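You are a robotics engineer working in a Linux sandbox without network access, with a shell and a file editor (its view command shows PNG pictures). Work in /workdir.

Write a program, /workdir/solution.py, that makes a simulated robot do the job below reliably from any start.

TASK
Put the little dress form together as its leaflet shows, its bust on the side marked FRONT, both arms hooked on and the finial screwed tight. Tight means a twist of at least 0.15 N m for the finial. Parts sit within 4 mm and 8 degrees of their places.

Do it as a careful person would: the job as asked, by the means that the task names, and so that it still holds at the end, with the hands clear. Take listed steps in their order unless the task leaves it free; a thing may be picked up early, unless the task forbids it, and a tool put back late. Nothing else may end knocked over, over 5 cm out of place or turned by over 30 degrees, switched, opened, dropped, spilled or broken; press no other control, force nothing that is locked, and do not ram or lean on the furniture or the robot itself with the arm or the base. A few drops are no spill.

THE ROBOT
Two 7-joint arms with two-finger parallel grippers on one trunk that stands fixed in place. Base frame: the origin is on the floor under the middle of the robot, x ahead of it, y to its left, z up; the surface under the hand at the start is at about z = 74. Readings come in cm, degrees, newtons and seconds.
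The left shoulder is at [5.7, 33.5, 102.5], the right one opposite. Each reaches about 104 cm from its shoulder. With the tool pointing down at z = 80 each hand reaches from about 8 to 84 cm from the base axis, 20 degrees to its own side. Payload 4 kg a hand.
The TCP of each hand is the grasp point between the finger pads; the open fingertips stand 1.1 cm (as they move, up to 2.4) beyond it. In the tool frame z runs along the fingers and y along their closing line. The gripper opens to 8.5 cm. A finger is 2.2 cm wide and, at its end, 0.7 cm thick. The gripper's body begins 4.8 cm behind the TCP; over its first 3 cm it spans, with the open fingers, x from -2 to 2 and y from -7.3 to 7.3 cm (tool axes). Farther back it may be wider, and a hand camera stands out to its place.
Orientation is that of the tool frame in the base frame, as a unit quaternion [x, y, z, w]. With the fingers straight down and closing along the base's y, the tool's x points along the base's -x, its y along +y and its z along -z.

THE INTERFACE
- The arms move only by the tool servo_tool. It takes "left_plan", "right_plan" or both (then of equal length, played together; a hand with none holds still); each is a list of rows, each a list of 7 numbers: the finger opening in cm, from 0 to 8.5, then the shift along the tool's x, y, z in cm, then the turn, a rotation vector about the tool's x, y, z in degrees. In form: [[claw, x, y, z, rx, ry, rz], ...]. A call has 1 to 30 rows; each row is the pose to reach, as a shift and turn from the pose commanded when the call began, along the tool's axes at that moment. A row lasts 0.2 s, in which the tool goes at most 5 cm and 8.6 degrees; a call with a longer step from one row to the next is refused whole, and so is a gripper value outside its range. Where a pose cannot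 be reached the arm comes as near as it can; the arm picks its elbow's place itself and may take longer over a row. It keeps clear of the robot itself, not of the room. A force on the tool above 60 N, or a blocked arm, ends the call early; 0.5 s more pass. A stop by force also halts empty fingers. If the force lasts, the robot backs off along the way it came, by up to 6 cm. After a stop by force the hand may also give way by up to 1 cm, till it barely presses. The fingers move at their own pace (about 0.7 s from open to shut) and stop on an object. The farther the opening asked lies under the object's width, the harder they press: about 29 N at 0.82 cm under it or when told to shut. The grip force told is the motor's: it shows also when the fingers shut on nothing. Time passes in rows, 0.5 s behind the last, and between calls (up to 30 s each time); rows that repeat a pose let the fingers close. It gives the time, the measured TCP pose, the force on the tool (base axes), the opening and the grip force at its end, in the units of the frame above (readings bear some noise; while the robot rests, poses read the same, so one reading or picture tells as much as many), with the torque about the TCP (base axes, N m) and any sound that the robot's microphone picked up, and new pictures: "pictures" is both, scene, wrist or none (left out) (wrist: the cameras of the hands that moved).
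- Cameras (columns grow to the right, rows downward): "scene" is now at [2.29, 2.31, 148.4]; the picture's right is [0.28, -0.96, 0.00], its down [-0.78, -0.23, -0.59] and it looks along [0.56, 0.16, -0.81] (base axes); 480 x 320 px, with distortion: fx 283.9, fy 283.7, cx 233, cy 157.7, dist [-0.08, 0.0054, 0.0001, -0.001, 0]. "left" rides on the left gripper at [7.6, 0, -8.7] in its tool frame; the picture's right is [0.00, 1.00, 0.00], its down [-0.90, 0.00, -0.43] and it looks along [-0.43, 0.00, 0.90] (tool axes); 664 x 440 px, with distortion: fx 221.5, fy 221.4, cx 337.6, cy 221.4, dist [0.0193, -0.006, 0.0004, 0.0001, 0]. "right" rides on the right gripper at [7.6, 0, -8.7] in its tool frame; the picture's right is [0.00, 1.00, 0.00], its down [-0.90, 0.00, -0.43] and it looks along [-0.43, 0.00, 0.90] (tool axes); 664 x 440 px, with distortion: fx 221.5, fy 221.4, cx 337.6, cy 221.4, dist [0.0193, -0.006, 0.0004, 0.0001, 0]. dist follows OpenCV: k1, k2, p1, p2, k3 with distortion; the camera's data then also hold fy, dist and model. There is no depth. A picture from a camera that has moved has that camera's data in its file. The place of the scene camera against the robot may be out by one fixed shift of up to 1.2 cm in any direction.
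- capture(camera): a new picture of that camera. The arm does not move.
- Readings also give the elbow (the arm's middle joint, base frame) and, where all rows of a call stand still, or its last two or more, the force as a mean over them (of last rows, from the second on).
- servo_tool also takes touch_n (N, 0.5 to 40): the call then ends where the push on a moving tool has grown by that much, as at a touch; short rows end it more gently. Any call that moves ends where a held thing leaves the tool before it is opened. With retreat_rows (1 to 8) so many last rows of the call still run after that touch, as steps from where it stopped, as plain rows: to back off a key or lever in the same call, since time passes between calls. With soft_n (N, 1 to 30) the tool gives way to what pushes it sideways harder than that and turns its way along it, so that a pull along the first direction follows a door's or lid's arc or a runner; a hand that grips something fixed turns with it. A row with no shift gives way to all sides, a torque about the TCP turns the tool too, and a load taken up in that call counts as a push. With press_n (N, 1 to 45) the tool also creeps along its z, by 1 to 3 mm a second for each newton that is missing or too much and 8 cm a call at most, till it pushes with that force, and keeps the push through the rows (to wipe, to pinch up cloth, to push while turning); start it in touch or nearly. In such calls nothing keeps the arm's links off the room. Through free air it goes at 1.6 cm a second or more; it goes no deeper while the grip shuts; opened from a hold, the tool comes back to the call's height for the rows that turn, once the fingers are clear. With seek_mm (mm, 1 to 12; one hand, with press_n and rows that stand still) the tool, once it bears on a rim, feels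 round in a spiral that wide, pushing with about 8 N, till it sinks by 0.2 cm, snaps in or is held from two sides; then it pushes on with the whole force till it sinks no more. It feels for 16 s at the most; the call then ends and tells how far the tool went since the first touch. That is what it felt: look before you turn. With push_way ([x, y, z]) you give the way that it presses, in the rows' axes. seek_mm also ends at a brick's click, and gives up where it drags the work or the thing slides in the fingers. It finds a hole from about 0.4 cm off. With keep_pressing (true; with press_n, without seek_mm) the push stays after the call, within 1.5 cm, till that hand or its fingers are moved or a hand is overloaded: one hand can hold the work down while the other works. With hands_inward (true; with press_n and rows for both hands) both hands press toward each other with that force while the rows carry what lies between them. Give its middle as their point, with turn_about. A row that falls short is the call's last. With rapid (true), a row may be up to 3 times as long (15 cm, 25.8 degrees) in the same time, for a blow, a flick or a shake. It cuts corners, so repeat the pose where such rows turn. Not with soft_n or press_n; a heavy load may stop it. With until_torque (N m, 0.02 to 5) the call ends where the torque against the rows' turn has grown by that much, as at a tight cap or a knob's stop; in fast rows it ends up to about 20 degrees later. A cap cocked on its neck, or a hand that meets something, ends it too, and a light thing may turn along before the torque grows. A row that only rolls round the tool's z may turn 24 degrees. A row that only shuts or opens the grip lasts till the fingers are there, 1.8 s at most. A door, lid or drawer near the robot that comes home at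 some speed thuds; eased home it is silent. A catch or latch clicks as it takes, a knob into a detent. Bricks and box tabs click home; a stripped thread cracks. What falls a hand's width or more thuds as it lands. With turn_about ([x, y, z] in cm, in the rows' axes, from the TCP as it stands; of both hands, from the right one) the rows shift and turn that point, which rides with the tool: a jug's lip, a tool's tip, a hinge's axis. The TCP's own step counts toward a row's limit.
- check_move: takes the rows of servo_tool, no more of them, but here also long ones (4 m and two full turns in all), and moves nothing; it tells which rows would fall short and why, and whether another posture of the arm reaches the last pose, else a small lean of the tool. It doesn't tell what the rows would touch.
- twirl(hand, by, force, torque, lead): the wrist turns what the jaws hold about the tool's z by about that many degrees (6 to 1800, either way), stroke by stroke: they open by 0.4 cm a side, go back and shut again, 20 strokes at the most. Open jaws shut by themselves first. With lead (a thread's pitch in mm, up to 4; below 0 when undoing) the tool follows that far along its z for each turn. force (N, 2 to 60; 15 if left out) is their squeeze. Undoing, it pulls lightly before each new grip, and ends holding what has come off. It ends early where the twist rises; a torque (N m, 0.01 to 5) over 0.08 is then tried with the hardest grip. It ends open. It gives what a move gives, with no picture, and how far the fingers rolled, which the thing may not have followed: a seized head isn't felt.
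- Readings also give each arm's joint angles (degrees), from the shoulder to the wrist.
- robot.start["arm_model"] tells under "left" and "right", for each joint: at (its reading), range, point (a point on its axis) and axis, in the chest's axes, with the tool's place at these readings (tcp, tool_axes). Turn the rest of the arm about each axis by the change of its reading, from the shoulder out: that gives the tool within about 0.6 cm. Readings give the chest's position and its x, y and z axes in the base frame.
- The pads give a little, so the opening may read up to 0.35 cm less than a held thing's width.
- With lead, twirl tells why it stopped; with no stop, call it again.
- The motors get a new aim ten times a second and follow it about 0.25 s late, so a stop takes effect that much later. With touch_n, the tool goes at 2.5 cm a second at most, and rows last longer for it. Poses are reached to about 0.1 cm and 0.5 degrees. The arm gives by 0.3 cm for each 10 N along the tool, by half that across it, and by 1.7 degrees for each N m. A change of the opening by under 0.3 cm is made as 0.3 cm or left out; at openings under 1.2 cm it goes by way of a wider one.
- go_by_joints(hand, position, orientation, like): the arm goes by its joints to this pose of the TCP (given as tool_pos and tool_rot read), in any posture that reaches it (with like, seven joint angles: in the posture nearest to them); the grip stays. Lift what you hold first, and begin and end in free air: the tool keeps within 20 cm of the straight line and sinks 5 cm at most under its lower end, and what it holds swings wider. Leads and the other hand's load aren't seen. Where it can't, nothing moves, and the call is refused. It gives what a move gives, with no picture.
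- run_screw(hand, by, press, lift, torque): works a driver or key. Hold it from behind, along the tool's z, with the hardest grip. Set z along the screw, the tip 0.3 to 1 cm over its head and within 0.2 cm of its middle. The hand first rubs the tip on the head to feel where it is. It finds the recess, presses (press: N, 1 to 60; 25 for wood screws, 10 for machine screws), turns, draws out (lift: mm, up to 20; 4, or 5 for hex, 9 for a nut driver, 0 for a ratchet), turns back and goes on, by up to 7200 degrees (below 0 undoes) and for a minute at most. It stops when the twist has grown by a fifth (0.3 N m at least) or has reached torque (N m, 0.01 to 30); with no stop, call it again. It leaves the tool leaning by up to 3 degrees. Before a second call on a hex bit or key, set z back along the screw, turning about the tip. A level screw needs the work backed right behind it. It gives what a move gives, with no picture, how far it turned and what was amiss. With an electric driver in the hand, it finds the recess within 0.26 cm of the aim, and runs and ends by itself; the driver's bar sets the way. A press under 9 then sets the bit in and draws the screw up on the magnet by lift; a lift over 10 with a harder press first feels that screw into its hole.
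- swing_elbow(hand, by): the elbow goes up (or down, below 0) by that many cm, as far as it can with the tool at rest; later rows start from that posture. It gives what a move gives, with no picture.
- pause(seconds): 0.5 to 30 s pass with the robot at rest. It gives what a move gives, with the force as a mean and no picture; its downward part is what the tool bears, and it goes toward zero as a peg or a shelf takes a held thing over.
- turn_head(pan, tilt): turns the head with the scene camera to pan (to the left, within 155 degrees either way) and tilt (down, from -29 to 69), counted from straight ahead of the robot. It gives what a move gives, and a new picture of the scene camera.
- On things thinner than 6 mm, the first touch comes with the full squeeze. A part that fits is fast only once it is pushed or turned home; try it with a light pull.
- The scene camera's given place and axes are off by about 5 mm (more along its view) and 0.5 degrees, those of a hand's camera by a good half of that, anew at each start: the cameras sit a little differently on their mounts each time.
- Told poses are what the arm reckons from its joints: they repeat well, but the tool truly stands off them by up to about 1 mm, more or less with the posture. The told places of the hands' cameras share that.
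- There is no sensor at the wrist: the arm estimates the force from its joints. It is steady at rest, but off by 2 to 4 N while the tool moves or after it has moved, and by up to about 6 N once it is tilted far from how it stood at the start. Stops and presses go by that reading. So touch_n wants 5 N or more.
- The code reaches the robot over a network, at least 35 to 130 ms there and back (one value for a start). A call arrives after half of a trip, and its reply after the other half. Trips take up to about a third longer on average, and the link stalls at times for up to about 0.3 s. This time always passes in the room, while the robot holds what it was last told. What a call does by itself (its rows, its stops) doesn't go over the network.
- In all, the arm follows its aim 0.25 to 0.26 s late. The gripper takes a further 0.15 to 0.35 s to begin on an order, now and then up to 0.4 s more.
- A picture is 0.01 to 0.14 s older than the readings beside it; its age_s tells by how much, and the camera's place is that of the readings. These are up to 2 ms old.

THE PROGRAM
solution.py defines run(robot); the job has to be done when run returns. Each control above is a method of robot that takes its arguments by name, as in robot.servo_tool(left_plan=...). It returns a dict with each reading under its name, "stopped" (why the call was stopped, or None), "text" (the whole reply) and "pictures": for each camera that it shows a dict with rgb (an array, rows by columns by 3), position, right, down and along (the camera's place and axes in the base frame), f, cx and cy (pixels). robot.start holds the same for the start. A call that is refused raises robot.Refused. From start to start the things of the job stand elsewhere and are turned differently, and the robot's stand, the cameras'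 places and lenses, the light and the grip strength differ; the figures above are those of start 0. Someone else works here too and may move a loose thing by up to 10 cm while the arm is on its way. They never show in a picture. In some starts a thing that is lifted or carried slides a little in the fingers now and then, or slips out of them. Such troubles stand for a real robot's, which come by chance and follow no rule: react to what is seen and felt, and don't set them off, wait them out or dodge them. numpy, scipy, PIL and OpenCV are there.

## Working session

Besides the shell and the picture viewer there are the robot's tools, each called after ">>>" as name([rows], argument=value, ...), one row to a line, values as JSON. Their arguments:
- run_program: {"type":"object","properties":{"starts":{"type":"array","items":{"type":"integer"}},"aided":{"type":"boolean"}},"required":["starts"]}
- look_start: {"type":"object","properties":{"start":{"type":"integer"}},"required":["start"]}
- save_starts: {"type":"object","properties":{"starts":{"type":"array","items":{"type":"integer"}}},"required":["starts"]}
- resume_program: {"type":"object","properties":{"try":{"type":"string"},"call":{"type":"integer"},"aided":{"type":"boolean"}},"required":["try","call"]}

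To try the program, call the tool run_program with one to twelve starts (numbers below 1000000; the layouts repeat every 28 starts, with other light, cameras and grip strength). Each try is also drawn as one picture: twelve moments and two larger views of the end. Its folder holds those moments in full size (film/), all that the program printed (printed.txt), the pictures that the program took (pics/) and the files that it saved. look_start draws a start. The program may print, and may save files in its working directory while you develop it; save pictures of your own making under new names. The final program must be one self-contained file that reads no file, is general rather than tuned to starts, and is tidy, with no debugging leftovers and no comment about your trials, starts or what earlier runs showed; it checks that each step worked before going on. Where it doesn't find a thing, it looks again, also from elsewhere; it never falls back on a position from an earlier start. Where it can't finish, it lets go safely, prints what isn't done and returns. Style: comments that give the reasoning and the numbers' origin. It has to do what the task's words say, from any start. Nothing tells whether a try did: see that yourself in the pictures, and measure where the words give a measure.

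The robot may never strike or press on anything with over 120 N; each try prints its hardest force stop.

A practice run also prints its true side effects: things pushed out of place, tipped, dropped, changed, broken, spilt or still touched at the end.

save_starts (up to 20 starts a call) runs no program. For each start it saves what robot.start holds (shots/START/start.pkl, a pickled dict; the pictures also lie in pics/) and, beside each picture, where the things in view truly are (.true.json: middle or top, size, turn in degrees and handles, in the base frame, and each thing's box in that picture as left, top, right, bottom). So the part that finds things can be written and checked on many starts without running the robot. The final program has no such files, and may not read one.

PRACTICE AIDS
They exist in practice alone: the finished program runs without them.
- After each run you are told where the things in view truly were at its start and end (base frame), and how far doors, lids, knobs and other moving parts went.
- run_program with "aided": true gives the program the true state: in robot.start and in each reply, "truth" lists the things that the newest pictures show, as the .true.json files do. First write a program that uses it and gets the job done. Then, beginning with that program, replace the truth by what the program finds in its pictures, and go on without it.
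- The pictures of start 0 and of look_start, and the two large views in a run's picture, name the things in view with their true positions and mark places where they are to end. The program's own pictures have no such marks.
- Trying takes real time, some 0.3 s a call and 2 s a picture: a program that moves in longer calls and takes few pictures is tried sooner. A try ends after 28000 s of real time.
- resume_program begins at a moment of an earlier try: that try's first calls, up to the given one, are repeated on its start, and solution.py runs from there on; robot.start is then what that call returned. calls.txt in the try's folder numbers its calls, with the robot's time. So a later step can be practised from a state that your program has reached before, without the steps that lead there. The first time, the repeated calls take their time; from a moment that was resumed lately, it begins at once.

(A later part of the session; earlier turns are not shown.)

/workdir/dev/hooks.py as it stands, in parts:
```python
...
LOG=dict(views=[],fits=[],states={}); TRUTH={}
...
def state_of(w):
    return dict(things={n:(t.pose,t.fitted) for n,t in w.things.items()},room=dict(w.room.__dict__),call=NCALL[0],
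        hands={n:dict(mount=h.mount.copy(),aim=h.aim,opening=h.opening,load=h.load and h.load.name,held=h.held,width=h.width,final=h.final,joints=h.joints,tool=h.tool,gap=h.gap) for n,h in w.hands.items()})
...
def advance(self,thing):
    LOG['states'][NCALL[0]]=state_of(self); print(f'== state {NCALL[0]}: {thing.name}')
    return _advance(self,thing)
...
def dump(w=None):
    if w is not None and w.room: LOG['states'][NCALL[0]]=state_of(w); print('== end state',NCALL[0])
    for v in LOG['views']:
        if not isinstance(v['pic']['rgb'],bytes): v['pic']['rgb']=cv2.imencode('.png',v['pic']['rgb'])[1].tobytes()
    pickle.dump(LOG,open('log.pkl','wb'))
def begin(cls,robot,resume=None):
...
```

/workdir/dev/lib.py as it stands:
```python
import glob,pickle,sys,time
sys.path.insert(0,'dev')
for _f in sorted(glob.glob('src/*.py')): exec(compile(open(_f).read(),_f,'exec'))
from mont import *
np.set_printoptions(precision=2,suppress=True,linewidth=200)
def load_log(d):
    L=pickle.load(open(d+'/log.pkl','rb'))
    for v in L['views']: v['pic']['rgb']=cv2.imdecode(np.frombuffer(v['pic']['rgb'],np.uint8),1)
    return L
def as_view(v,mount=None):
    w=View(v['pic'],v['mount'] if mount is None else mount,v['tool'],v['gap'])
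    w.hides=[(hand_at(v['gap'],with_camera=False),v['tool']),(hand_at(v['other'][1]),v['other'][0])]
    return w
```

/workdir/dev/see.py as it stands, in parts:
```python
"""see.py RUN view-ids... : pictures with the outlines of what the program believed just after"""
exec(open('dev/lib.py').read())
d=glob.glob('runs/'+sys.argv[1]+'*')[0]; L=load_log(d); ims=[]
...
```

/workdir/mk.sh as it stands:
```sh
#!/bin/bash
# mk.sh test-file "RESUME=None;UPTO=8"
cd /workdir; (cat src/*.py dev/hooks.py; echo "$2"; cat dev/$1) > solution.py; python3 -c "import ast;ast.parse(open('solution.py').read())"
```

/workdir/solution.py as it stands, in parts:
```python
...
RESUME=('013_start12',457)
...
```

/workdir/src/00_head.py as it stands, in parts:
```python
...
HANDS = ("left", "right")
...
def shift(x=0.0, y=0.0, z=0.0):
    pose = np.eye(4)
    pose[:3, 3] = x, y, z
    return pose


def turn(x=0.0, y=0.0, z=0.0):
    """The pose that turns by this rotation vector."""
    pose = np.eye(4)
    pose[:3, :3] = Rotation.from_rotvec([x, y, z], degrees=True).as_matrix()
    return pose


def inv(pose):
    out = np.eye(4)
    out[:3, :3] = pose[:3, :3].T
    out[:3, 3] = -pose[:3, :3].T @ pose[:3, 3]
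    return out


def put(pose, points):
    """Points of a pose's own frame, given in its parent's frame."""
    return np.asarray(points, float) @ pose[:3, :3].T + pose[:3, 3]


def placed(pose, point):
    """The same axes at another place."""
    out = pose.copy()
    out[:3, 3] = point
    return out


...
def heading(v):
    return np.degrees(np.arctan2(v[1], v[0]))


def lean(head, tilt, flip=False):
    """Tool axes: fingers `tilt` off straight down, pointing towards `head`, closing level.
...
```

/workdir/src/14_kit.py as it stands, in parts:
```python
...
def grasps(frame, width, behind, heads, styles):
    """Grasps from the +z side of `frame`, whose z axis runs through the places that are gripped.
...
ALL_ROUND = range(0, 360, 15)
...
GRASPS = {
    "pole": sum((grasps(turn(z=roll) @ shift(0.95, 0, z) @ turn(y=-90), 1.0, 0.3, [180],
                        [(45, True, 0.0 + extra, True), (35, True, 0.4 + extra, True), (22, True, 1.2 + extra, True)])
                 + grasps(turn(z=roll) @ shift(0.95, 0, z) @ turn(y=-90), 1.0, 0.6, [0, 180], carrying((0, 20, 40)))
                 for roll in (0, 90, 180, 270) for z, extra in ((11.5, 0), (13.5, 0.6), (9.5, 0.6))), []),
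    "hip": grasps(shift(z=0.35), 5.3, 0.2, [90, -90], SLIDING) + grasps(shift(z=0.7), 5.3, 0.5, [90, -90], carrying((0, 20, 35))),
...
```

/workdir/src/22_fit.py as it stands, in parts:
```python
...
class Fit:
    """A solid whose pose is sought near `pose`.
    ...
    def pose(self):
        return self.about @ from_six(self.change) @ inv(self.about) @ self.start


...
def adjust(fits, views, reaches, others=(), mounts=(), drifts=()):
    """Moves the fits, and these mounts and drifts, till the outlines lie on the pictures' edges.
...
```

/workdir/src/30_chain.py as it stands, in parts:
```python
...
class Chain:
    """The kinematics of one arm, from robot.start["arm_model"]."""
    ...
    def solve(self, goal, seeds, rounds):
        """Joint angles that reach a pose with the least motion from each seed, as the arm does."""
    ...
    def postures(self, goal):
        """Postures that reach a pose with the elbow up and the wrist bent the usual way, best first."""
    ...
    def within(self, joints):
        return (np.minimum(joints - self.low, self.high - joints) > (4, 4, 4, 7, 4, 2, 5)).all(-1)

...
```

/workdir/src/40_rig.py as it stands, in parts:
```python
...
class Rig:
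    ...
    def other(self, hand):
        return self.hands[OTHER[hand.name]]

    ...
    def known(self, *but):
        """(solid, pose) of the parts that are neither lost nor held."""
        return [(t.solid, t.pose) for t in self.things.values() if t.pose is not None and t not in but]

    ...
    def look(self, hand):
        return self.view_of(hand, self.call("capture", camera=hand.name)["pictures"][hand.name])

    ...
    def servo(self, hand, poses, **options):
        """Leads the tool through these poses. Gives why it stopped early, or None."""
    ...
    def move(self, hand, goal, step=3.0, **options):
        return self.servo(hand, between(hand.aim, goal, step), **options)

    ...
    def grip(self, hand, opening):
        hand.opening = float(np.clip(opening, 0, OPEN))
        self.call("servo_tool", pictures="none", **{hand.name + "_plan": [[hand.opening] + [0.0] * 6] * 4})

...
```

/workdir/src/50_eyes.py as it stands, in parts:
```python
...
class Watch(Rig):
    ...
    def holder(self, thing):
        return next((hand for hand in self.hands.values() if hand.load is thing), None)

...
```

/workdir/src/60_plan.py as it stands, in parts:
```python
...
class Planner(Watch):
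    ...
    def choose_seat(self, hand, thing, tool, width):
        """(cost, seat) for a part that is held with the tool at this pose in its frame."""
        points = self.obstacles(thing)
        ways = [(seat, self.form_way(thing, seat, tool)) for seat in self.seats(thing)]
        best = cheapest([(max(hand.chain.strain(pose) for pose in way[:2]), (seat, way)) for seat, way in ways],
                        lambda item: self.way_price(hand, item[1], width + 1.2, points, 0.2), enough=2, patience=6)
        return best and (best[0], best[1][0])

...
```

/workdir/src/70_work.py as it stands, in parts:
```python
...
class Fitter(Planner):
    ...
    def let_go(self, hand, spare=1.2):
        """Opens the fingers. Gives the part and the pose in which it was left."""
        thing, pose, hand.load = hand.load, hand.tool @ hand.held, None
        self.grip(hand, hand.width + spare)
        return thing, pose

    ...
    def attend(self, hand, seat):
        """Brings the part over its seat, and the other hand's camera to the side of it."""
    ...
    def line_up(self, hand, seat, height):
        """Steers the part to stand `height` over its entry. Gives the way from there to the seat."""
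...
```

```bash
cd /workdir; cat > t.py <<'EOF'
exec(open('dev/lib.py').read())
S=pickle.load(open('shots/12/start.pkl','rb'))
C={h:Chain(S,h) for h in HANDS}
print(C['right'].low,C['right'].high,C['right'].wrist,C['right'].points)
for fx,fy in ((63.5,5),(63.5,0),(63.5,-5),(63.5,-10),(68.5,0),(68.5,-5),(68.5,-10)):
    h='left' if fy>0 else 'right'; c=C[h]
    H=heading(np.array([fx,fy,0])-c.points[1])
    out=[]
    for z in (99.3,100.3):
      out.append([round(float(np.linalg.norm(put(placed(lean(H,t),(fx,fy,z)),c.wrist)-c.points[1])),1) for t in (0,3,6,10,15)])
    rng={}
    for t in (0,10,15,20,28):
        p=placed(lean(H,t),(fx,fy,100.3)); js=c.postures(p)
        if not len(js): rng[t]=None; continue
        j=js[0].copy(); r=[]
        for s in (1,-1):
            jj=j.copy(); a=0
            while a<180:
                (jn,),(ok,)=c.solve(placed(lean(H+s*(a+6),t),(fx,fy,100.3)),jj,8)
                jt=jn.copy(); jt[6]=0
                if not(ok and c.within(jt)): break
                jj=jn; a+=6
            r.append((a,int(jj[6])))
        rng[t]=(int(j[6]),r)
    print(fx,fy,h,round(H),out,rng)
EOF
python3 t.py
```

```text
[-175. -126. -175.    2. -175. -117. -175.] [175. 126. 175. 145. 175. 117. 175.] [ -0.02  -0.01 -30.95] [[  5.99 -33.01  89.64]
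 [  5.96 -33.55 102.48]
 [ 17.44 -34.9  120.07]
 [ 28.65 -35.1  137.88]
 [ 44.05 -22.04 132.7 ]
 [ 52.03 -15.64 129.95]
 [ 52.05 -15.58 113.21]]
63.5 5 left -26 [[70.0, 68.5, 67.0, 64.9, 62.3], [70.4, 68.9, 67.4, 65.4, 62.7]] {0: (165, [(180, -7), (180, 341)]), 10: (157, [(126, 49), (126, 298)]), 15: (154, [(114, 60), (114, 287)]), 20: (150, [(108, 66), (108, 282)]), 28: (142, [(102, 70), (102, 275)])}
63.5 0 right 30 [[72.2, 70.7, 69.1, 67.1, 64.4], [72.6, 71.1, 69.5, 67.5, 64.8]] {0: None, 10: (160, [(96, 269), (96, 77)]), 15: (156, [(96, 271), (96, 78)]), 20: (152, [(90, 261), (90, 79)]), 28: (144, [(90, 262), (90, 78)])}
63.5 -5 right 26 [[70.0, 68.5, 67.0, 64.9, 62.3], [70.4, 68.9, 67.4, 65.3, 62.7]] {0: (166, [(180, 341), (180, -7)]), 10: (157, [(126, 299), (126, 49)]), 15: (154, [(114, 288), (114, 61)]), 20: (150, [(108, 282), (108, 66)]), 28: (142, [(102, 275), (102, 71)])}
63.5 -10 right 22 [[68.1, 66.6, 65.1, 63.0, 60.4], [68.5, 67.0, 65.5, 63.5, 60.9]] {0: (162, [(180, 336), (180, -7)]), 10: (156, [(144, 311), (168, 8)]), 15: (152, [(120, 287), (126, 47)]), 20: (148, [(114, 282), (114, 57)]), 28: (152, [(108, 279), (108, 65)])}
68.5 0 right 28 [[76.2, 74.7, 73.2, 71.1, 68.4], [76.6, 75.1, 73.5, 71.5, 68.8]] {0: None, 10: (168, [(48, 223), (48, 125)]), 15: (162, [(60, 233), (66, 108)]), 20: (157, [(66, 239), (72, 101)]), 28: (149, [(72, 246), (72, 94)])}
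68.5 -5 right 25 [[74.2, 72.6, 71.1, 69.0, 66.4], [74.5, 73.0, 71.5, 69.4, 66.8]] {0: None, 10: (163, [(72, 245), (78, 97)]), 15: (159, [(78, 252), (78, 93)]), 20: (154, [(78, 250), (78, 90)]), 28: (146, [(84, 260), (84, 87)])}
68.5 -10 right 21 [[72.4, 70.9, 69.3, 67.3, 64.6], [72.8, 71.3, 69.7, 67.7, 65.0]] {0: None, 10: (161, [(96, 270), (96, 78)]), 15: (156, [(90, 262), (90, 81)]), 20: (152, [(90, 263), (90, 81)]), 28: (145, [(90, 263), (90, 80)])}
```

```bash
cd /workdir; cat > dev/t_fin.py <<'EOF'
def about(axis,deg): return shift(*axis)@turn(z=deg)@shift(*-axis)
GRASPS['finial']=grasps(shift(z=0.8), 2.45, 0.9, ALL_ROUND,[(15, True, 0.0, True)])
def run(robot):
    w=None
    try:
        w=begin(Fitter,robot,RESUME)
        f=w.things['finial']
        for k in range(4):
            if w.holder(f): break
            try: w.advance(f)
            except (Slipped,Moved) as e: print('TROUBLE',e)
        hand=w.holder(f); oth=w.other(hand)
        cost,seat=w.choose_seat(hand,f,inv(hand.held),hand.width)
        w.attend(hand,seat)
        way=w.line_up(hand,seat,0.5)
        axis=(hand.tool@hand.held)[:3,3]*(1,1,0)
        w.move(hand,shift(z=-0.85)@hand.aim,0.05)
        z0=hand.tool[2,3]; base=placed(hand.aim,np.r_[hand.aim[:2,3],z0])
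        def rep(t,look=True):
            s=''
            if look:
                v=w.look(oth); fit=Fit(f.solid,shift(*axis)@shift(z=TRUTH['finial'][0]['foot_top_z'][0]),shift(*axis)@shift(z=98),(0.05,0.05,0.2,0.1,0.1,0.01))
                adjust([fit],[v],(4,2,2),w.known())
                s=(round(float(fit.pose[2,3]),3),TRUTH['finial'][0]['foot_top_z'][0],TRUTH['finial'][0]['yaw'],'foot',TRUTH['foot'][0]['yaw'],'bust',TRUTH['bust'][0]['yaw'])
            print(f'[{NCALL[0]} t={w.time:.0f}]',t,'dz %.2f aim %.2f head %.1f/%.1f'%(hand.tool[2,3]-z0,hand.aim[2,3]-z0,heading(hand.tool[:3,1]),heading(hand.aim[:3,1])),hand.force,hand.torque,'gap',hand.gap,s)
        def stroke(a,b,dz,step=8,**o):
            n=int(abs(a-b)/step)+1
            return w.servo(hand,[shift(z=dz)@about(axis,x)@base for x in np.linspace(a,b,n+1)[1:]],**o)
        rep('start')
        a=0; total=0
        for k in range(22):
            s=stroke(a,-65,-total/3600-0.2); total+=a+65
            rep(f'stroke {k} {total} {s}')
            w.let_go(hand,1.0); 
            stroke(-65,65,-total/3600); a=65
            w.grip(hand,0); hand.load=f
            rep('regrip',False)
            if s or TRUTH['finial'][0]['foot_top_z'][0]<97.35: break
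        LOG['states'][NCALL[0]]=state_of(w); print('== state',NCALL[0],total)
        for k in range(6):
            for b in range(55,-66,-10):
                stroke(b+10,b,-total/3600-0.4); total+=10
                rep(f'step {total} {b}',b in(55,-5,-65) or k>1)
                if abs(TRUTH['foot'][0]['yaw']+90)>15: return
            w.let_go(hand,1.0); rep('open',False)
            stroke(-65,65,-total/3600); a=65
            w.grip(hand,0); hand.load=f
            rep('regrip',False)
            LOG['states'][NCALL[0]]=state_of(w); print('== state',NCALL[0],total)
    except Exception: traceback.print_exc(file=__import__('sys').stdout)
    finally: dump(w)
EOF
./mk.sh t_fin.py "RESUME=('013_start12',457)"
```

```text
(no output)
```

>>> resume_program(try="013_start12", call=457, aided=true)

```text
start 12: the program ran to its end; ended at 1470 s after 252 calls; force stops 0; side effects: df finial is still touched; picture: runs/018_start12/film.png
truly, at the start (base frame, cm): square pole middle [43.4, 15.4, 75.3], turned -52.0 degrees; hip section middle [76.0, 12.6, 76.3], turned -81.0 degrees; waist section middle [74.6, -0.9, 75.3], turned -77.0 degrees; bust section middle [47.8, -1.1, 78.0], turned 110.0 degrees; padded arm middle [51.0, -12.4, 74.7], turned -66.0 degrees; padded arm middle [66.1, -15.6, 74.7], turned -84.0 degrees; neck cap middle [60.9, 13.8, 74.5], turned -131.0 degrees; finial middle [65.0, -28.1, 75.4], turned 154.0 degrees; dress form foot middle [63.5, 0.0, 75.3], turned -90.0 degrees; pole holder middle [69.5, 25.0, 75.1], turned -90.0 degrees; broken gear middle [59.5, -40.5, 74.6], turned -90.0 degrees; crank middle [66.5, -54.2, 81.7], turned -90.0 degrees
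truly, at the end (base frame, cm): square pole middle [63.5, -0.1, 86.4], turned 80.0 degrees; hip section middle [63.5, -0.1, 83.3], turned 80.0 degrees; waist section middle [63.5, -0.1, 86.9], turned 80.0 degrees; bust section middle [63.3, 0.0, 92.2], turned -101.0 degrees; padded arm middle [62.6, -4.6, 89.5], turned -101.0 degrees; padded arm middle [64.4, 4.5, 89.5], turned 79.0 degrees; neck cap middle [63.5, -0.1, 96.7], turned -113.0 degrees; finial middle [63.5, -0.1, 98.6], turned 151.0 degrees; dress form foot middle [63.5, -0.1, 75.3], turned -98.0 degrees; pole holder middle [69.5, 25.0, 75.1], turned -90.0 degrees; dress form leaflet middle [92.4, 0.0, 87.3], turned -90.0 degrees
m -1.03 head -111.4/-111.0 [-1.7  1.9  0.5] [-0.31 -0.2  -0.13] gap 3.49 
[680 t=1441] regrip dz -0.49 aim -0.63 head 18.6/19.0 [-2.4  1.5  1. ] [-0.1  -0.17 -0.05] gap 2.45 
== state 680 2275
[682 t=1442] step 2285 55 dz -0.51 aim -1.03 head 9.5/9.0 [0.1 1.9 6.6] [-0.21  0.21  0.41] gap 2.45 (97.212, 97.2, 159.0, 'foot', -91.0, 'bust', -96.0)
[684 t=1444] step 2295 45 dz -0.57 aim -1.03 head -0.4/-1.0 [1.2 1.2 5.2] [-0.09  0.22  0.26] gap 2.48 (97.201, 97.2, 159.0, 'foot', -91.0, 'bust', -96.0)
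[686 t=1446] step 2305 35 dz -0.62 aim -1.04 head -10.6/-11.0 [-0.4  2.7  4.3] [-0.45  0.04  0.27] gap 2.45 (97.228, 97.2, 159.0, 'foot', -91.0, 'bust', -96.0)
[688 t=1447] step 2315 25 dz -0.65 aim -1.04 head -20.8/-21.0 [-0.7  2.3  5.6] [-0.43  0.02  0.37] gap 2.48 (97.213, 97.2, 158.0, 'foot', -91.0, 'bust', -96.0)
[690 t=1449] step 2325 15 dz -0.65 aim -1.04 head -30.9/-31.0 [1.3 1.3 3.9] [-0.15  0.15  0.21] gap 2.45 (97.196, 97.2, 159.0, 'foot', -91.0, 'bust', -96.0)
[692 t=1450] step 2335 5 dz -0.67 aim -1.05 head -40.8/-41.0 [-0.5  0.8  5.4] [-0.23 -0.25  0.08] gap 2.48 (97.202, 97.2, 158.0, 'foot', -91.0, 'bust', -96.0)
[694 t=1452] step 2345 -5 dz -0.72 aim -1.05 head -50.8/-51.0 [0.  1.3 2. ] [-0.19  0.03  0.17] gap 2.45 (97.19, 97.2, 158.0, 'foot', -91.0, 'bust', -96.0)
[696 t=1454] step 2355 -15 dz -0.80 aim -1.05 head -60.9/-61.0 [-0.5  1.1  2.8] [-0.22 -0.08  0.2 ] gap 2.45 (97.16, 97.2, 157.0, 'foot', -91.0, 'bust', -96.0)
[698 t=1455] step 2365 -25 dz -0.83 aim -1.05 head -70.8/-71.0 [0.4 2.  4.1] [-0.35  0.17  0.16] gap 2.48 (97.175, 97.2, 157.0, 'foot', -91.0, 'bust', -96.0)
[700 t=1457] step 2375 -35 dz -0.83 aim -1.06 head -80.7/-81.0 [-0.2  2.9  0.5] [-0.51  0.    0.2 ] gap 2.45 (97.175, 97.2, 157.0, 'foot', -91.0, 'bust', -96.0)
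[702 t=1459] step 2385 -45 dz -0.86 aim -1.06 head -90.8/-91.0 [-0.2  0.6  0.3] [-0.03  0.    0.32] gap 2.45 (97.221, 97.2, 151.0, 'foot', -96.0, 'bust', -101.0)
[704 t=1460] step 2395 -55 dz -0.86 aim -1.06 head -100.9/-101.0 [-0.1  2.   2.6] [-0.27  0.06  0.07] gap 2.45 (97.208, 97.2, 150.0, 'foot', -98.0, 'bust', -102.0)
[706 t=1462] step 2405 -65 dz -0.87 aim -1.07 head -110.9/-111.0 [-0.7  0.6  0.7] [-0.23 -0.05  0.17] gap 2.45 (97.15, 97.2, 150.0, 'foot', -98.0, 'bust', -102.0)
[707 t=1464] open dz -0.88 aim -1.07 head -111.4/-111.0 [-1.4  0.5  0.7] [-0.2  -0.14 -0.07] gap 3.49 
[709 t=1470] regrip dz -0.47 aim -0.67 head 18.6/19.0 [-0.9  1.2  2.1] [-0.2  -0.03 -0.02] gap 2.48 
== state 709 2405
== end state 709
```

```bash
cd /workdir; grep -v "in hand\|form foot\|go_to\|host\|load" runs/018_start12/printed.txt | cut -c1-200
```

```text
== state 457: finial
[457 t=0 cpu=1] pick finial right G(w2.45 c0.0 True)
  [463|v0] recheck finial: sup 0.88/40 ch [-0.16  0.01 -0.    0.    0.   -0.  ] [ 64.92 -28.1   75.39] tilt 0.0 yaw 0.0 | err [-0.08 -0.   -0.01] true yaw 154.0 tilt 0
[469 t=1092 cpu=2] park left
  [479] miss finial: [-0.05 -0.03 -2.06] [2.06 0.66]
  [482] miss finial: [-0.04 -0.08 -0.01] [0.09 0.47]
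  [485] miss finial: [0.08 0.05 0.01] [0.09 0.44]
  [488] miss finial: [-0.02  0.03  0.  ] [0.03 0.34]
[490 t=1131] start dz 0.00 aim -0.23 head -46.1/-46.0 [-1.4  2.1  3.3] [-0.27 -0.18 -0.05] gap 2.45 (97.808, 97.8, -164.0, 'foot', -90.0, 'bust', -92.0)
[492 t=1134] stroke 0 65 None dz -0.03 aim -0.20 head -111.0/-111.0 [-1.1  0.3  4.3] [-0.14 -0.01  0.04] gap 2.45 (97.779, 97.8, 131.0, 'foot', -90.0, 'bust', -93.0)
[495 t=1142] regrip dz -0.04 aim -0.02 head 19.0/19.0 [1.5 1.2 0.2] [-0.13  0.4  -0.12] gap 2.48 
[497 t=1147] stroke 1 195 None dz -0.08 aim -0.22 head -111.2/-111.0 [-0.8  0.7  4.9] [ 0.02 -0.01 -0.09] gap 2.48 (97.727, 97.7, 1.0, 'foot', -90.0, 'bust', -93.0)
[500 t=1155] regrip dz -0.08 aim -0.05 head 19.1/19.0 [-0.4  3.   0.1] [-0.44  0.09  0.05] gap 2.48 
[502 t=1160] stroke 2 325 None dz -0.10 aim -0.25 head -111.2/-111.0 [0.1 0.8 6.1] [-0.06  0.21 -0.01] gap 2.45 (97.703, 97.7, -129.0, 'foot', -90.0, 'bust', -93.0)
[505 t=1168] regrip dz -0.12 aim -0.09 head 18.8/19.0 [-0.1  1.8  1.2] [-0.29 -0.07 -0.03] gap 2.45 
[507 t=1173] stroke 3 455 None dz -0.15 aim -0.29 head -110.9/-111.0 [-0.7  0.5  4.2] [-0.06 -0.14 -0.13] gap 2.45 (97.662, 97.6, 102.0, 'foot', -90.0, 'bust', -93.0)
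[510 t=1181] regrip dz -0.17 aim -0.13 head 18.9/19.0 [-0.1  0.7  1. ] [-0.05 -0.03  0.05] gap 2.45 
[512 t=1186] stroke 4 585 None dz -0.21 aim -0.33 head -111.3/-111.0 [-1.2  1.1  3.5] [-0.01 -0.12  0.03] gap 2.45 (97.627, 97.6, -28.0, 'foot', -90.0, 'bust', -93.0)
[515 t=1194] regrip dz -0.19 aim -0.16 head 18.7/19.0 [-0.9  0.2  1.1] [-0.13 -0.05 -0.02] gap 2.48 
[517 t=1198] stroke 5 715 None dz -0.23 aim -0.36 head -111.3/-111.0 [-1.4  0.3  5.2] [ 0.15 -0.31  0.12] gap 2.48 (97.604, 97.6, -158.0, 'foot', -90.0, 'bust', -93.0)
[520 t=1207] regrip dz -0.21 aim -0.20 head 18.7/19.0 [0.5 0.4 2.3] [-0.11  0.16  0.07] gap 2.48 
[522 t=1211] stroke 6 845 None dz -0.23 aim -0.40 head -111.1/-111.0 [-1.5  3.2  3.8] [-0.18 -0.24 -0.13] gap 2.48 (97.545, 97.5, 73.0, 'foot', -90.0, 'bust', -93.0)
[525 t=1220] regrip dz -0.24 aim -0.23 head 19.0/19.0 [0.5 1.9 1.1] [-0.27  0.18  0.01] gap 2.45 
[527 t=1224] stroke 7 975 None dz -0.26 aim -0.43 head -111.2/-111.0 [-1.3  0.2  3.9] [-0.04 -0.3   0.05] gap 2.45 (97.533, 97.5, -56.0, 'foot', -90.0, 'bust', -93.0)
[530 t=1232] regrip dz -0.26 aim -0.27 head 19.0/19.0 [0.7 1.4 2.1] [-0.21  0.24  0.03] gap 2.45 
[532 t=1237] stroke 8 1105 None dz -0.29 aim -0.47 head -111.2/-111.0 [-2.5  1.6  4. ] [-0.14 -0.2  -0.01] gap 2.45 (97.5, 97.5, 173.0, 'foot', -90.0, 'bust', -93.0)
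[535 t=1245] regrip dz -0.31 aim -0.31 head 19.0/19.0 [-1.4  1.3  2.1] [-0.35 -0.13 -0.11] gap 2.48 
[537 t=1250] stroke 9 1235 None dz -0.34 aim -0.51 head -111.1/-111.0 [0.  0.6 3.8] [-0.12 -0.15  0.05] gap 2.48 (97.453, 97.4, 44.0, 'foot', -90.0, 'bust', -93.0)
[540 t=1258] regrip dz -0.38 aim -0.34 head 19.0/19.0 [-0.9  1.9  0.8] [-0.27 -0.01 -0.14] gap 2.48 
[542 t=1262] stroke 10 1365 None dz -0.41 aim -0.54 head -111.3/-111.0 [-1.6 -0.2  4. ] [ 0.11 -0.21  0.  ] gap 2.48 (97.433, 97.4, -86.0, 'foot', -90.0, 'bust', -93.0)
[545 t=1271] regrip dz -0.37 aim -0.38 head 18.8/19.0 [-0.6  1.7  2.2] [-0.46  0.07  0.  ] gap 2.45 
[547 t=1275] stroke 11 1495 None dz -0.44 aim -0.58 head -111.1/-111.0 [-1.  -0.7  3.7] [ 0.   -0.05  0.  ] gap 2.45 (97.408, 97.4, 145.0, 'foot', -90.0, 'bust', -93.0)
[550 t=1284] regrip dz -0.41 aim -0.42 head 18.9/19.0 [-2.1  1.5  1.8] [-0.33 -0.28  0.  ] gap 2.45 
[552 t=1288] stroke 12 1625 None dz -0.45 aim -0.62 head -111.1/-111.0 [0.3 2.1 5.8] [-0.23 -0.04  0.  ] gap 2.45 (97.33, 97.3, 15.0, 'foot', -90.0, 'bust', -93.0)
[555 t=1296] regrip dz -0.44 aim -0.45 head 19.1/19.0 [-0.8  2.8  2.1] [-0.57 -0.08  0.03] gap 2.48 
== state 555 1625
[557 t=1298] step 1635 55 dz -0.46 aim -0.85 head 9.0/9.0 [-0.5  0.8  5.6] [-0.06  0.22  0.05] gap 2.48 (97.354, 97.3, 5.0, 'foot', -90.0, 'bust', -93.0)
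[558 t=1299] step 1645 45 dz -0.46 aim -0.85 head -1.0/-1.0 [-1.4  1.2  4.2] [-0.25  0.07 -0.05] gap 2.48 
[559 t=1301] step 1655 35 dz -0.45 aim -0.86 head -10.8/-11.0 [0.1 3.4 6.5] [-0.69  0.27 -0.06] gap 2.48 
[560 t=1302] step 1665 25 dz -0.44 aim -0.86 head -20.9/-21.0 [0.6 0.9 6.8] [-0.26  0.36  0.02] gap 2.48 
[561 t=1304] step 1675 15 dz -0.45 aim -0.86 head -31.0/-31.0 [0.1 1.8 6.8] [-0.43  0.21  0.  ] gap 2.48 
[562 t=1305] step 1685 5 dz -0.45 aim -0.87 head -40.8/-41.0 [0.9 1.6 6. ] [-0.49  0.17 -0.04] gap 2.48 
[564 t=1306] step 1695 -5 dz -0.48 aim -0.87 head -51.1/-51.0 [-0.1  0.   6. ] [-0.06  0.18  0.07] gap 2.48 (97.333, 97.3, -56.0, 'foot', -90.0, 'bust', -93.0)
[565 t=1308] step 1705 -15 dz -0.48 aim -0.87 head -60.9/-61.0 [-0.9  1.6  5.8] [-0.37 -0.24 -0.1 ] gap 2.48 
[566 t=1310] step 1715 -25 dz -0.48 aim -0.87 head -71.1/-71.0 [-1.2  1.4  7.1] [-0.34 -0.19  0.12] gap 2.48 
[567 t=1311] step 1725 -35 dz -0.45 aim -0.88 head -81.0/-81.0 [ 0.9 -0.2  5.4] [-0.1   0.15  0.06] gap 2.48 
[568 t=1312] step 1735 -45 dz -0.45 aim -0.88 head -90.9/-91.0 [-1.1  1.6  5.1] [-0.44 -0.24 -0.05] gap 2.48 
[569 t=1314] step 1745 -55 dz -0.47 aim -0.88 head -101.1/-101.0 [0.9 1.1 6.4] [-0.34  0.38 -0.04] gap 2.48 
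[571 t=1315] step 1755 -65 dz -0.47 aim -0.88 head -110.9/-111.0 [-1.7 -0.7  5. ] [-0.14 -0.21  0.  ] gap 2.48 (97.311, 97.3, -116.0, 'foot', -90.0, 'bust', -93.0)
[572 t=1318] open dz -0.47 aim -0.88 head -110.9/-111.0 [-1.7 -0.2  0.4] [-0.04 -0.19 -0.02] gap 3.53 
[574 t=1324] regrip dz -0.51 aim -0.49 head 18.9/19.0 [-1.1  0.8  1.5] [-0.22  0.03 -0.03] gap 2.48 
== state 574 1755
[576 t=1326] step 1765 55 dz -0.51 aim -0.89 head 8.9/9.0 [-1.1  2.   6.7] [-0.3   0.11  0.  ] gap 2.48 (97.312, 97.3, -125.0, 'foot', -90.0, 'bust', -93.0)
[577 t=1327] step 1775 45 dz -0.51 aim -0.89 head -0.8/-1.0 [-1.3  1.7  7.2] [-0.31  0.11 -0.02] gap 2.48 
[578 t=1329] step 1785 35 dz -0.51 aim -0.89 head -11.3/-11.0 [0.  1.2 4.2] [-0.26  0.3   0.12] gap 2.48 
[579 t=1330] step 1795 25 dz -0.51 aim -0.90 head -21.0/-21.0 [-1.5  2.6  4.6] [-0.28  0.03 -0.13] gap 2.48 
[580 t=1332] step 1805 15 dz -0.49 aim -0.90 head -30.9/-31.0 [0.1 1.9 3.3] [-0.32  0.26  0.03] gap 2.48 
[581 t=1333] step 1815 5 dz -0.51 aim -0.90 head -41.2/-41.0 [-1.4  2.   4.5] [-0.41 -0.13  0.05] gap 2.48 
[583 t=1334] step 1825 -5 dz -0.51 aim -0.90 head -51.1/-51.0 [-0.6  1.1  4.8] [-0.24  0.07  0.01] gap 2.48 (97.313, 97.3, 175.0, 'foot', -90.0, 'bust', -93.0)
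[584 t=1336] step 1835 -15 dz -0.52 aim -0.91 head -60.9/-61.0 [-2.   0.3  4.6] [-0.17 -0.26 -0.01] gap 2.48 
[585 t=1338] step 1845 -25 dz -0.50 aim -0.91 head -71.2/-71.0 [-0.6  0.8  4.2] [-0.15  0.03  0.04] gap 2.48 
[586 t=1339] step 1855 -35 dz -0.51 aim -0.91 head -81.0/-81.0 [0.8 1.8 5.6] [-0.38  0.09 -0.16] gap 2.48 
[587 t=1340] step 1865 -45 dz -0.52 aim -0.92 head -91.1/-91.0 [-0.2  2.3  5.4] [-0.33 -0.06 -0.08] gap 2.48 
[588 t=1342] step 1875 -55 dz -0.53 aim -0.92 head -101.2/-101.0 [-0.4  1.4  6.5] [-0.3   0.03 -0.13] gap 2.48 
[590 t=1343] step 1885 -65 dz -0.52 aim -0.92 head -110.9/-111.0 [-0.4  1.1  4. ] [-0.08 -0.15 -0.08] gap 2.48 (97.257, 97.3, 115.0, 'foot', -90.0, 'bust', -93.0)
[591 t=1345] open dz -0.86 aim -0.92 head -111.0/-111.0 [-0.6  1.2  0.9] [-0.13 -0.07 -0.01] gap 3.53 
[593 t=1352] regrip dz -0.44 aim -0.52 head 19.1/19.0 [0.  1.8 1.8] [-0.5   0.03  0.09] gap 2.45 
== state 593 1885
[595 t=1353] step 1895 55 dz -0.47 aim -0.92 head 9.1/9.0 [-2.   3.6  7.2] [-0.51 -0.14 -0.07] gap 2.45 (97.266, 97.2, 105.0, 'foot', -90.0, 'bust', -93.0)
[597 t=1355] step 1905 45 dz -0.46 aim -0.93 head -1.3/-1.0 [0.1 2.4 5.9] [-0.41  0.17  0.06] gap 2.45 (97.278, 97.2, 95.0, 'foot', -90.0, 'bust', -93.0)
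[599 t=1356] step 1915 35 dz -0.46 aim -0.93 head -11.3/-11.0 [0.1 1.6 6.7] [-0.15  0.25  0.17] gap 2.45 (97.283, 97.2, 85.0, 'foot', -90.0, 'bust', -93.0)
[601 t=1358] step 1925 25 dz -0.46 aim -0.93 head -21.1/-21.0 [0.8 1.4 5.8] [-0.24  0.29 -0.05] gap 2.45 (97.273, 97.2, 75.0, 'foot', -90.0, 'bust', -93.0)
[603 t=1360] step 1935 15 dz -0.46 aim -0.93 head -31.2/-31.0 [0.7 1.9 5.7] [-0.39  0.34  0.02] gap 2.45 (97.259, 97.2, 65.0, 'foot', -90.0, 'bust', -93.0)
[605 t=1361] step 1945 5 dz -0.47 aim -0.94 head -41.3/-41.0 [0.2 1.7 5.3] [-0.19  0.09  0.05] gap 2.45 (97.261, 97.2, 55.0, 'foot', -90.0, 'bust', -93.0)
[607 t=1363] step 1955 -5 dz -0.47 aim -0.94 head -51.1/-51.0 [0.9 2.1 5.9] [-0.28  0.31  0.04] gap 2.45 (97.249, 97.2, 46.0, 'foot', -90.0, 'bust', -93.0)
[609 t=1365] step 1965 -15 dz -0.47 aim -0.94 head -61.1/-61.0 [-1.9  2.3  6. ] [-0.36 -0.3   0.  ] gap 2.45 (97.192, 97.2, 35.0, 'foot', -90.0, 'bust', -93.0)
[611 t=1366] step 1975 -25 dz -0.47 aim -0.95 head -71.1/-71.0 [-1.6  2.4  7.4] [-0.39 -0.13  0.02] gap 2.45 (97.218, 97.2, 26.0, 'foot', -90.0, 'bust', -93.0)
[613 t=1368] step 1985 -35 dz -0.48 aim -0.95 head -81.1/-81.0 [-1.5  1.6  7.1] [-0.32 -0.12 -0.09] gap 2.45 (97.186, 97.2, 16.0, 'foot', -90.0, 'bust', -93.0)
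[615 t=1370] step 1995 -45 dz -0.48 aim -0.95 head -91.0/-91.0 [0.5 2.2 6.9] [-0.35  0.16  0.  ] gap 2.45 (97.206, 97.2, 6.0, 'foot', -90.0, 'bust', -93.0)
[617 t=1371] step 2005 -55 dz -0.48 aim -0.95 head -101.1/-101.0 [-2.1  1.2  5.8] [-0.17 -0.13  0.12] gap 2.45 (97.186, 97.2, -4.0, 'foot', -90.0, 'bust', -93.0)
[619 t=1373] step 2015 -65 dz -0.48 aim -0.96 head -111.2/-111.0 [0.3 0.2 5.5] [-0.18 -0.17  0.02] gap 2.45 (97.185, 97.2, -14.0, 'foot', -90.0, 'bust', -93.0)
[620 t=1375] open dz -0.48 aim -0.96 head -111.2/-111.0 [-0.1  0.2  0.7] [-0.13 -0.1   0.  ] gap 3.49 
[622 t=1382] regrip dz -0.48 aim -0.56 head 18.7/19.0 [-0.9  2.8  1.3] [-0.46 -0.07  0.01] gap 2.45 
== state 622 2015
[624 t=1383] step 2025 55 dz -0.46 aim -0.96 head 9.0/9.0 [-0.7  1.2  6.9] [-0.12  0.12 -0.21] gap 2.45 (97.149, 97.2, -24.0, 'foot', -90.0, 'bust', -93.0)
[626 t=1385] step 2035 45 dz -0.48 aim -0.96 head -0.9/-1.0 [1.  1.2 7.5] [-0.13  0.43  0.05] gap 2.45 (97.184, 97.2, -34.0, 'foot', -90.0, 'bust', -93.0)
[628 t=1386] step 2045 35 dz -0.48 aim -0.97 head -10.9/-11.0 [0.  1.2 6. ] [-0.14  0.33  0.11] gap 2.45 (97.209, 97.2, -44.0, 'foot', -90.0, 'bust', -93.0)
[630 t=1388] step 2055 25 dz -0.47 aim -0.97 head -21.2/-21.0 [-1.   2.4  5. ] [-0.39  0.1  -0.01] gap 2.45 (97.198, 97.2, -54.0, 'foot', -90.0, 'bust', -93.0)
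[632 t=1390] step 2065 15 dz -0.47 aim -0.97 head -30.9/-31.0 [0.  0.8 6.6] [-0.22  0.22 -0.05] gap 2.45 (97.209, 97.2, -64.0, 'foot', -90.0, 'bust', -93.0)
[634 t=1391] step 2075 5 dz -0.47 aim -0.97 head -41.0/-41.0 [-0.6  1.6  5.6] [-0.27  0.09  0.  ] gap 2.45 (97.243, 97.2, -74.0, 'foot', -90.0, 'bust', -93.0)
[636 t=1393] step 2085 -5 dz -0.48 aim -0.98 head -51.1/-51.0 [0.9 2.  6.7] [-0.21  0.16  0.07] gap 2.45 (97.209, 97.2, -84.0, 'foot', -90.0, 'bust', -93.0)
[638 t=1394] step 2095 -15 dz -0.48 aim -0.98 head -61.1/-61.0 [0.7 2.2 5.6] [-0.24  0.29  0.03] gap 2.45 (97.176, 97.2, -94.0, 'foot', -90.0, 'bust', -93.0)
[640 t=1396] step 2105 -25 dz -0.50 aim -0.98 head -71.0/-71.0 [-0.6  1.9  4.6] [-0.19  0.1  -0.02] gap 2.45 (97.184, 97.2, -104.0, 'foot', -90.0, 'bust', -93.0)
[642 t=1398] step 2115 -35 dz -0.48 aim -0.98 head -81.0/-81.0 [-0.8  2.6  5.9] [-0.21  0.04 -0.14] gap 2.45 (97.173, 97.2, -114.0, 'foot', -90.0, 'bust', -93.0)
[644 t=1399] step 2125 -45 dz -0.48 aim -0.99 head -91.2/-91.0 [-1.3  1.9  6.9] [-0.08 -0.23 -0.05] gap 2.45 (97.181, 97.2, -124.0, 'foot', -90.0, 'bust', -94.0)
[646 t=1401] step 2135 -55 dz -0.49 aim -0.99 head -101.1/-101.0 [0.8 1.3 5. ] [-0.03  0.24  0.04] gap 2.45 (97.221, 97.2, -134.0, 'foot', -90.0, 'bust', -94.0)
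[648 t=1402] step 2145 -65 dz -0.50 aim -0.99 head -110.9/-111.0 [-1.2  2.5  5.1] [-0.13  0.02  0.  ] gap 2.45 (97.147, 97.2, -144.0, 'foot', -90.0, 'bust', -94.0)
[649 t=1405] open dz -0.50 aim -0.99 head -111.0/-111.0 [-0.9  2.   0.3] [-0.23 -0.04 -0.03] gap 3.49 
[651 t=1411] regrip dz -0.42 aim -0.60 head 18.7/19.0 [-0.8  1.9  1.9] [-0.39 -0.08  0.06] gap 2.48 
== state 651 2145
[653 t=1413] step 2155 55 dz -0.47 aim -1.00 head 8.9/9.0 [-0.7  0.6  6.4] [-0.32  0.01  0.07] gap 2.48 (97.204, 97.2, -153.0, 'foot', -90.0, 'bust', -94.0)
[655 t=1414] step 2165 45 dz -0.43 aim -1.00 head -0.8/-1.0 [-1.3  2.4  6.3] [-0.38 -0.01  0.08] gap 2.48 (97.222, 97.2, -163.0, 'foot', -90.0, 'bust', -94.0)
[657 t=1416] step 2175 35 dz -0.46 aim -1.00 head -10.7/-11.0 [-1.3  1.6  6.1] [-0.18 -0.04  0.12] gap 2.48 (97.215, 97.2, -173.0, 'foot', -90.0, 'bust', -95.0)
[659 t=1418] step 2185 25 dz -0.46 aim -1.00 head -20.8/-21.0 [-0.9  2.1  5.2] [-0.11  0.05  0.18] gap 2.48 (97.224, 97.2, 177.0, 'foot', -90.0, 'bust', -95.0)
[661 t=1419] step 2195 15 dz -0.45 aim -1.01 head -30.7/-31.0 [-0.2  1.1  4.7] [-0.15 -0.1   0.24] gap 2.48 (97.209, 97.2, 168.0, 'foot', -90.0, 'bust', -95.0)
[663 t=1421] step 2205 5 dz -0.49 aim -1.01 head -40.9/-41.0 [-1.5  0.9  6. ] [-0.14 -0.2   0.1 ] gap 2.48 (97.22, 97.2, 164.0, 'foot', -91.0, 'bust', -95.0)
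[665 t=1423] step 2215 -5 dz -0.51 aim -1.01 head -51.0/-51.0 [-0.3  0.7  7. ] [-0.14 -0.02  0.3 ] gap 2.45 (97.196, 97.2, 164.0, 'foot', -91.0, 'bust', -95.0)
[667 t=1424] step 2225 -15 dz -0.53 aim -1.02 head -60.8/-61.0 [-1.6  0.8  6. ] [-0.13 -0.1   0.26] gap 2.48 (97.193, 97.2, 162.0, 'foot', -91.0, 'bust', -96.0)
[669 t=1426] step 2235 -25 dz -0.56 aim -1.02 head -70.8/-71.0 [ 0.9 -0.3  6.3] [-0.11  0.2   0.24] gap 2.45 (97.186, 97.2, 163.0, 'foot', -91.0, 'bust', -95.0)
[671 t=1428] step 2245 -35 dz -0.61 aim -1.02 head -80.6/-81.0 [-0.7  2.4  4.5] [-0.38 -0.15  0.06] gap 2.45 (97.164, 97.2, 161.0, 'foot', -91.0, 'bust', -96.0)
[673 t=1429] step 2255 -45 dz -0.62 aim -1.02 head -90.8/-91.0 [-1.   1.1  2.8] [-0.17 -0.02  0.12] gap 2.48 (97.162, 97.2, 162.0, 'foot', -91.0, 'bust', -95.0)
[675 t=1431] step 2265 -55 dz -0.62 aim -1.03 head -100.7/-101.0 [-0.3  0.1  4.5] [0.06 0.11 0.24] gap 2.45 (97.129, 97.2, 161.0, 'foot', -91.0, 'bust', -96.0)
[677 t=1432] step 2275 -65 dz -0.65 aim -1.03 head -110.7/-111.0 [0.6 1.6 3.8] [-0.25  0.14  0.24] gap 2.48 (97.151, 97.2, 160.0, 'foot', -91.0, 'bust', -96.0)
[678 t=1435] open dz -0.86 aim -1.03 head -111.4/-111.0 [-1.7  1.9  0.5] [-0.31 -0.2  -0.13] gap 3.49 
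[680 t=1441] regrip dz -0.49 aim -0.63 head 18.6/19.0 [-2.4  1.5  1. ] [-0.1  -0.17 -0.05] gap 2.45 
== state 680 2275
[682 t=1442] step 2285 55 dz -0.51 aim -1.03 head 9.5/9.0 [0.1 1.9 6.6] [-0.21  0.21  0.41] gap 2.45 (97.212, 97.2, 159.0, 'foot', -91.0, 'bust', -96.0)
[684 t=1444] step 2295 45 dz -0.57 aim -1.03 head -0.4/-1.0 [1.2 1.2 5.2] [-0.09  0.22  0.26] gap 2.48 (97.201, 97.2, 159.0, 'foot', -91.0, 'bust', -96.0)
[686 t=1446] step 2305 35 dz -0.62 aim -1.04 head -10.6/-11.0 [-0.4  2.7  4.3] [-0.45  0.04  0.27] gap 2.45 (97.228, 97.2, 159.0, 'foot', -91.0, 'bust', -96.0)
[688 t=1447] step 2315 25 dz -0.65 aim -1.04 head -20.8/-21.0 [-0.7  2.3  5.6] [-0.43  0.02  0.37] gap 2.48 (97.213, 97.2, 158.0, 'foot', -91.0, 'bust', -96.0)
[690 t=1449] step 2325 15 dz -0.65 aim -1.04 head -30.9/-31.0 [1.3 1.3 3.9] [-0.15  0.15  0.21] gap 2.45 (97.196, 97.2, 159.0, 'foot', -91.0, 'bust', -96.0)
[692 t=1450] step 2335 5 dz -0.67 aim -1.05 head -40.8/-41.0 [-0.5  0.8  5.4] [-0.23 -0.25  0.08] gap 2.48 (97.202, 97.2, 158.0, 'foot', -91.0, 'bust', -96.0)
[694 t=1452] step 2345 -5 dz -0.72 aim -1.05 head -50.8/-51.0 [0.  1.3 2. ] [-0.19  0.03  0.17] gap 2.45 (97.19, 97.2, 158.0, 'foot', -91.0, 'bust', -96.0)
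[696 t=1454] step 2355 -15 dz -0.80 aim -1.05 head -60.9/-61.0 [-0.5  1.1  2.8] [-0.22 -0.08  0.2 ] gap 2.45 (97.16, 97.2, 157.0, 'foot', -91.0, 'bust', -96.0)
[698 t=1455] step 2365 -25 dz -0.83 aim -1.05 head -70.8/-71.0 [0.4 2.  4.1] [-0.35  0.17  0.16] gap 2.48 (97.175, 97.2, 157.0, 'foot', -91.0, 'bust', -96.0)
[700 t=1457] step 2375 -35 dz -0.83 aim -1.06 head -80.7/-81.0 [-0.2  2.9  0.5] [-0.51  0.    0.2 ] gap 2.45 (97.175, 97.2, 157.0, 'foot', -91.0, 'bust', -96.0)
[702 t=1459] step 2385 -45 dz -0.86 aim -1.06 head -90.8/-91.0 [-0.2  0.6  0.3] [-0.03  0.    0.32] gap 2.45 (97.221, 97.2, 151.0, 'foot', -96.0, 'bust', -101.0)
[704 t=1460] step 2395 -55 dz -0.86 aim -1.06 head -100.9/-101.0 [-0.1  2.   2.6] [-0.27  0.06  0.07] gap 2.45 (97.208, 97.2, 150.0, 'foot', -98.0, 'bust', -102.0)
[706 t=1462] step 2405 -65 dz -0.87 aim -1.07 head -110.9/-111.0 [-0.7  0.6  0.7] [-0.23 -0.05  0.17] gap 2.45 (97.15, 97.2, 150.0, 'foot', -98.0, 'bust', -102.0)
[707 t=1464] open dz -0.88 aim -1.07 head -111.4/-111.0 [-1.4  0.5  0.7] [-0.2  -0.14 -0.07] gap 3.49 
[709 t=1470] regrip dz -0.47 aim -0.67 head 18.6/19.0 [-0.9  1.2  2.1] [-0.2  -0.03 -0.02] gap 2.48 
== state 709 2405
== end state 709
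```

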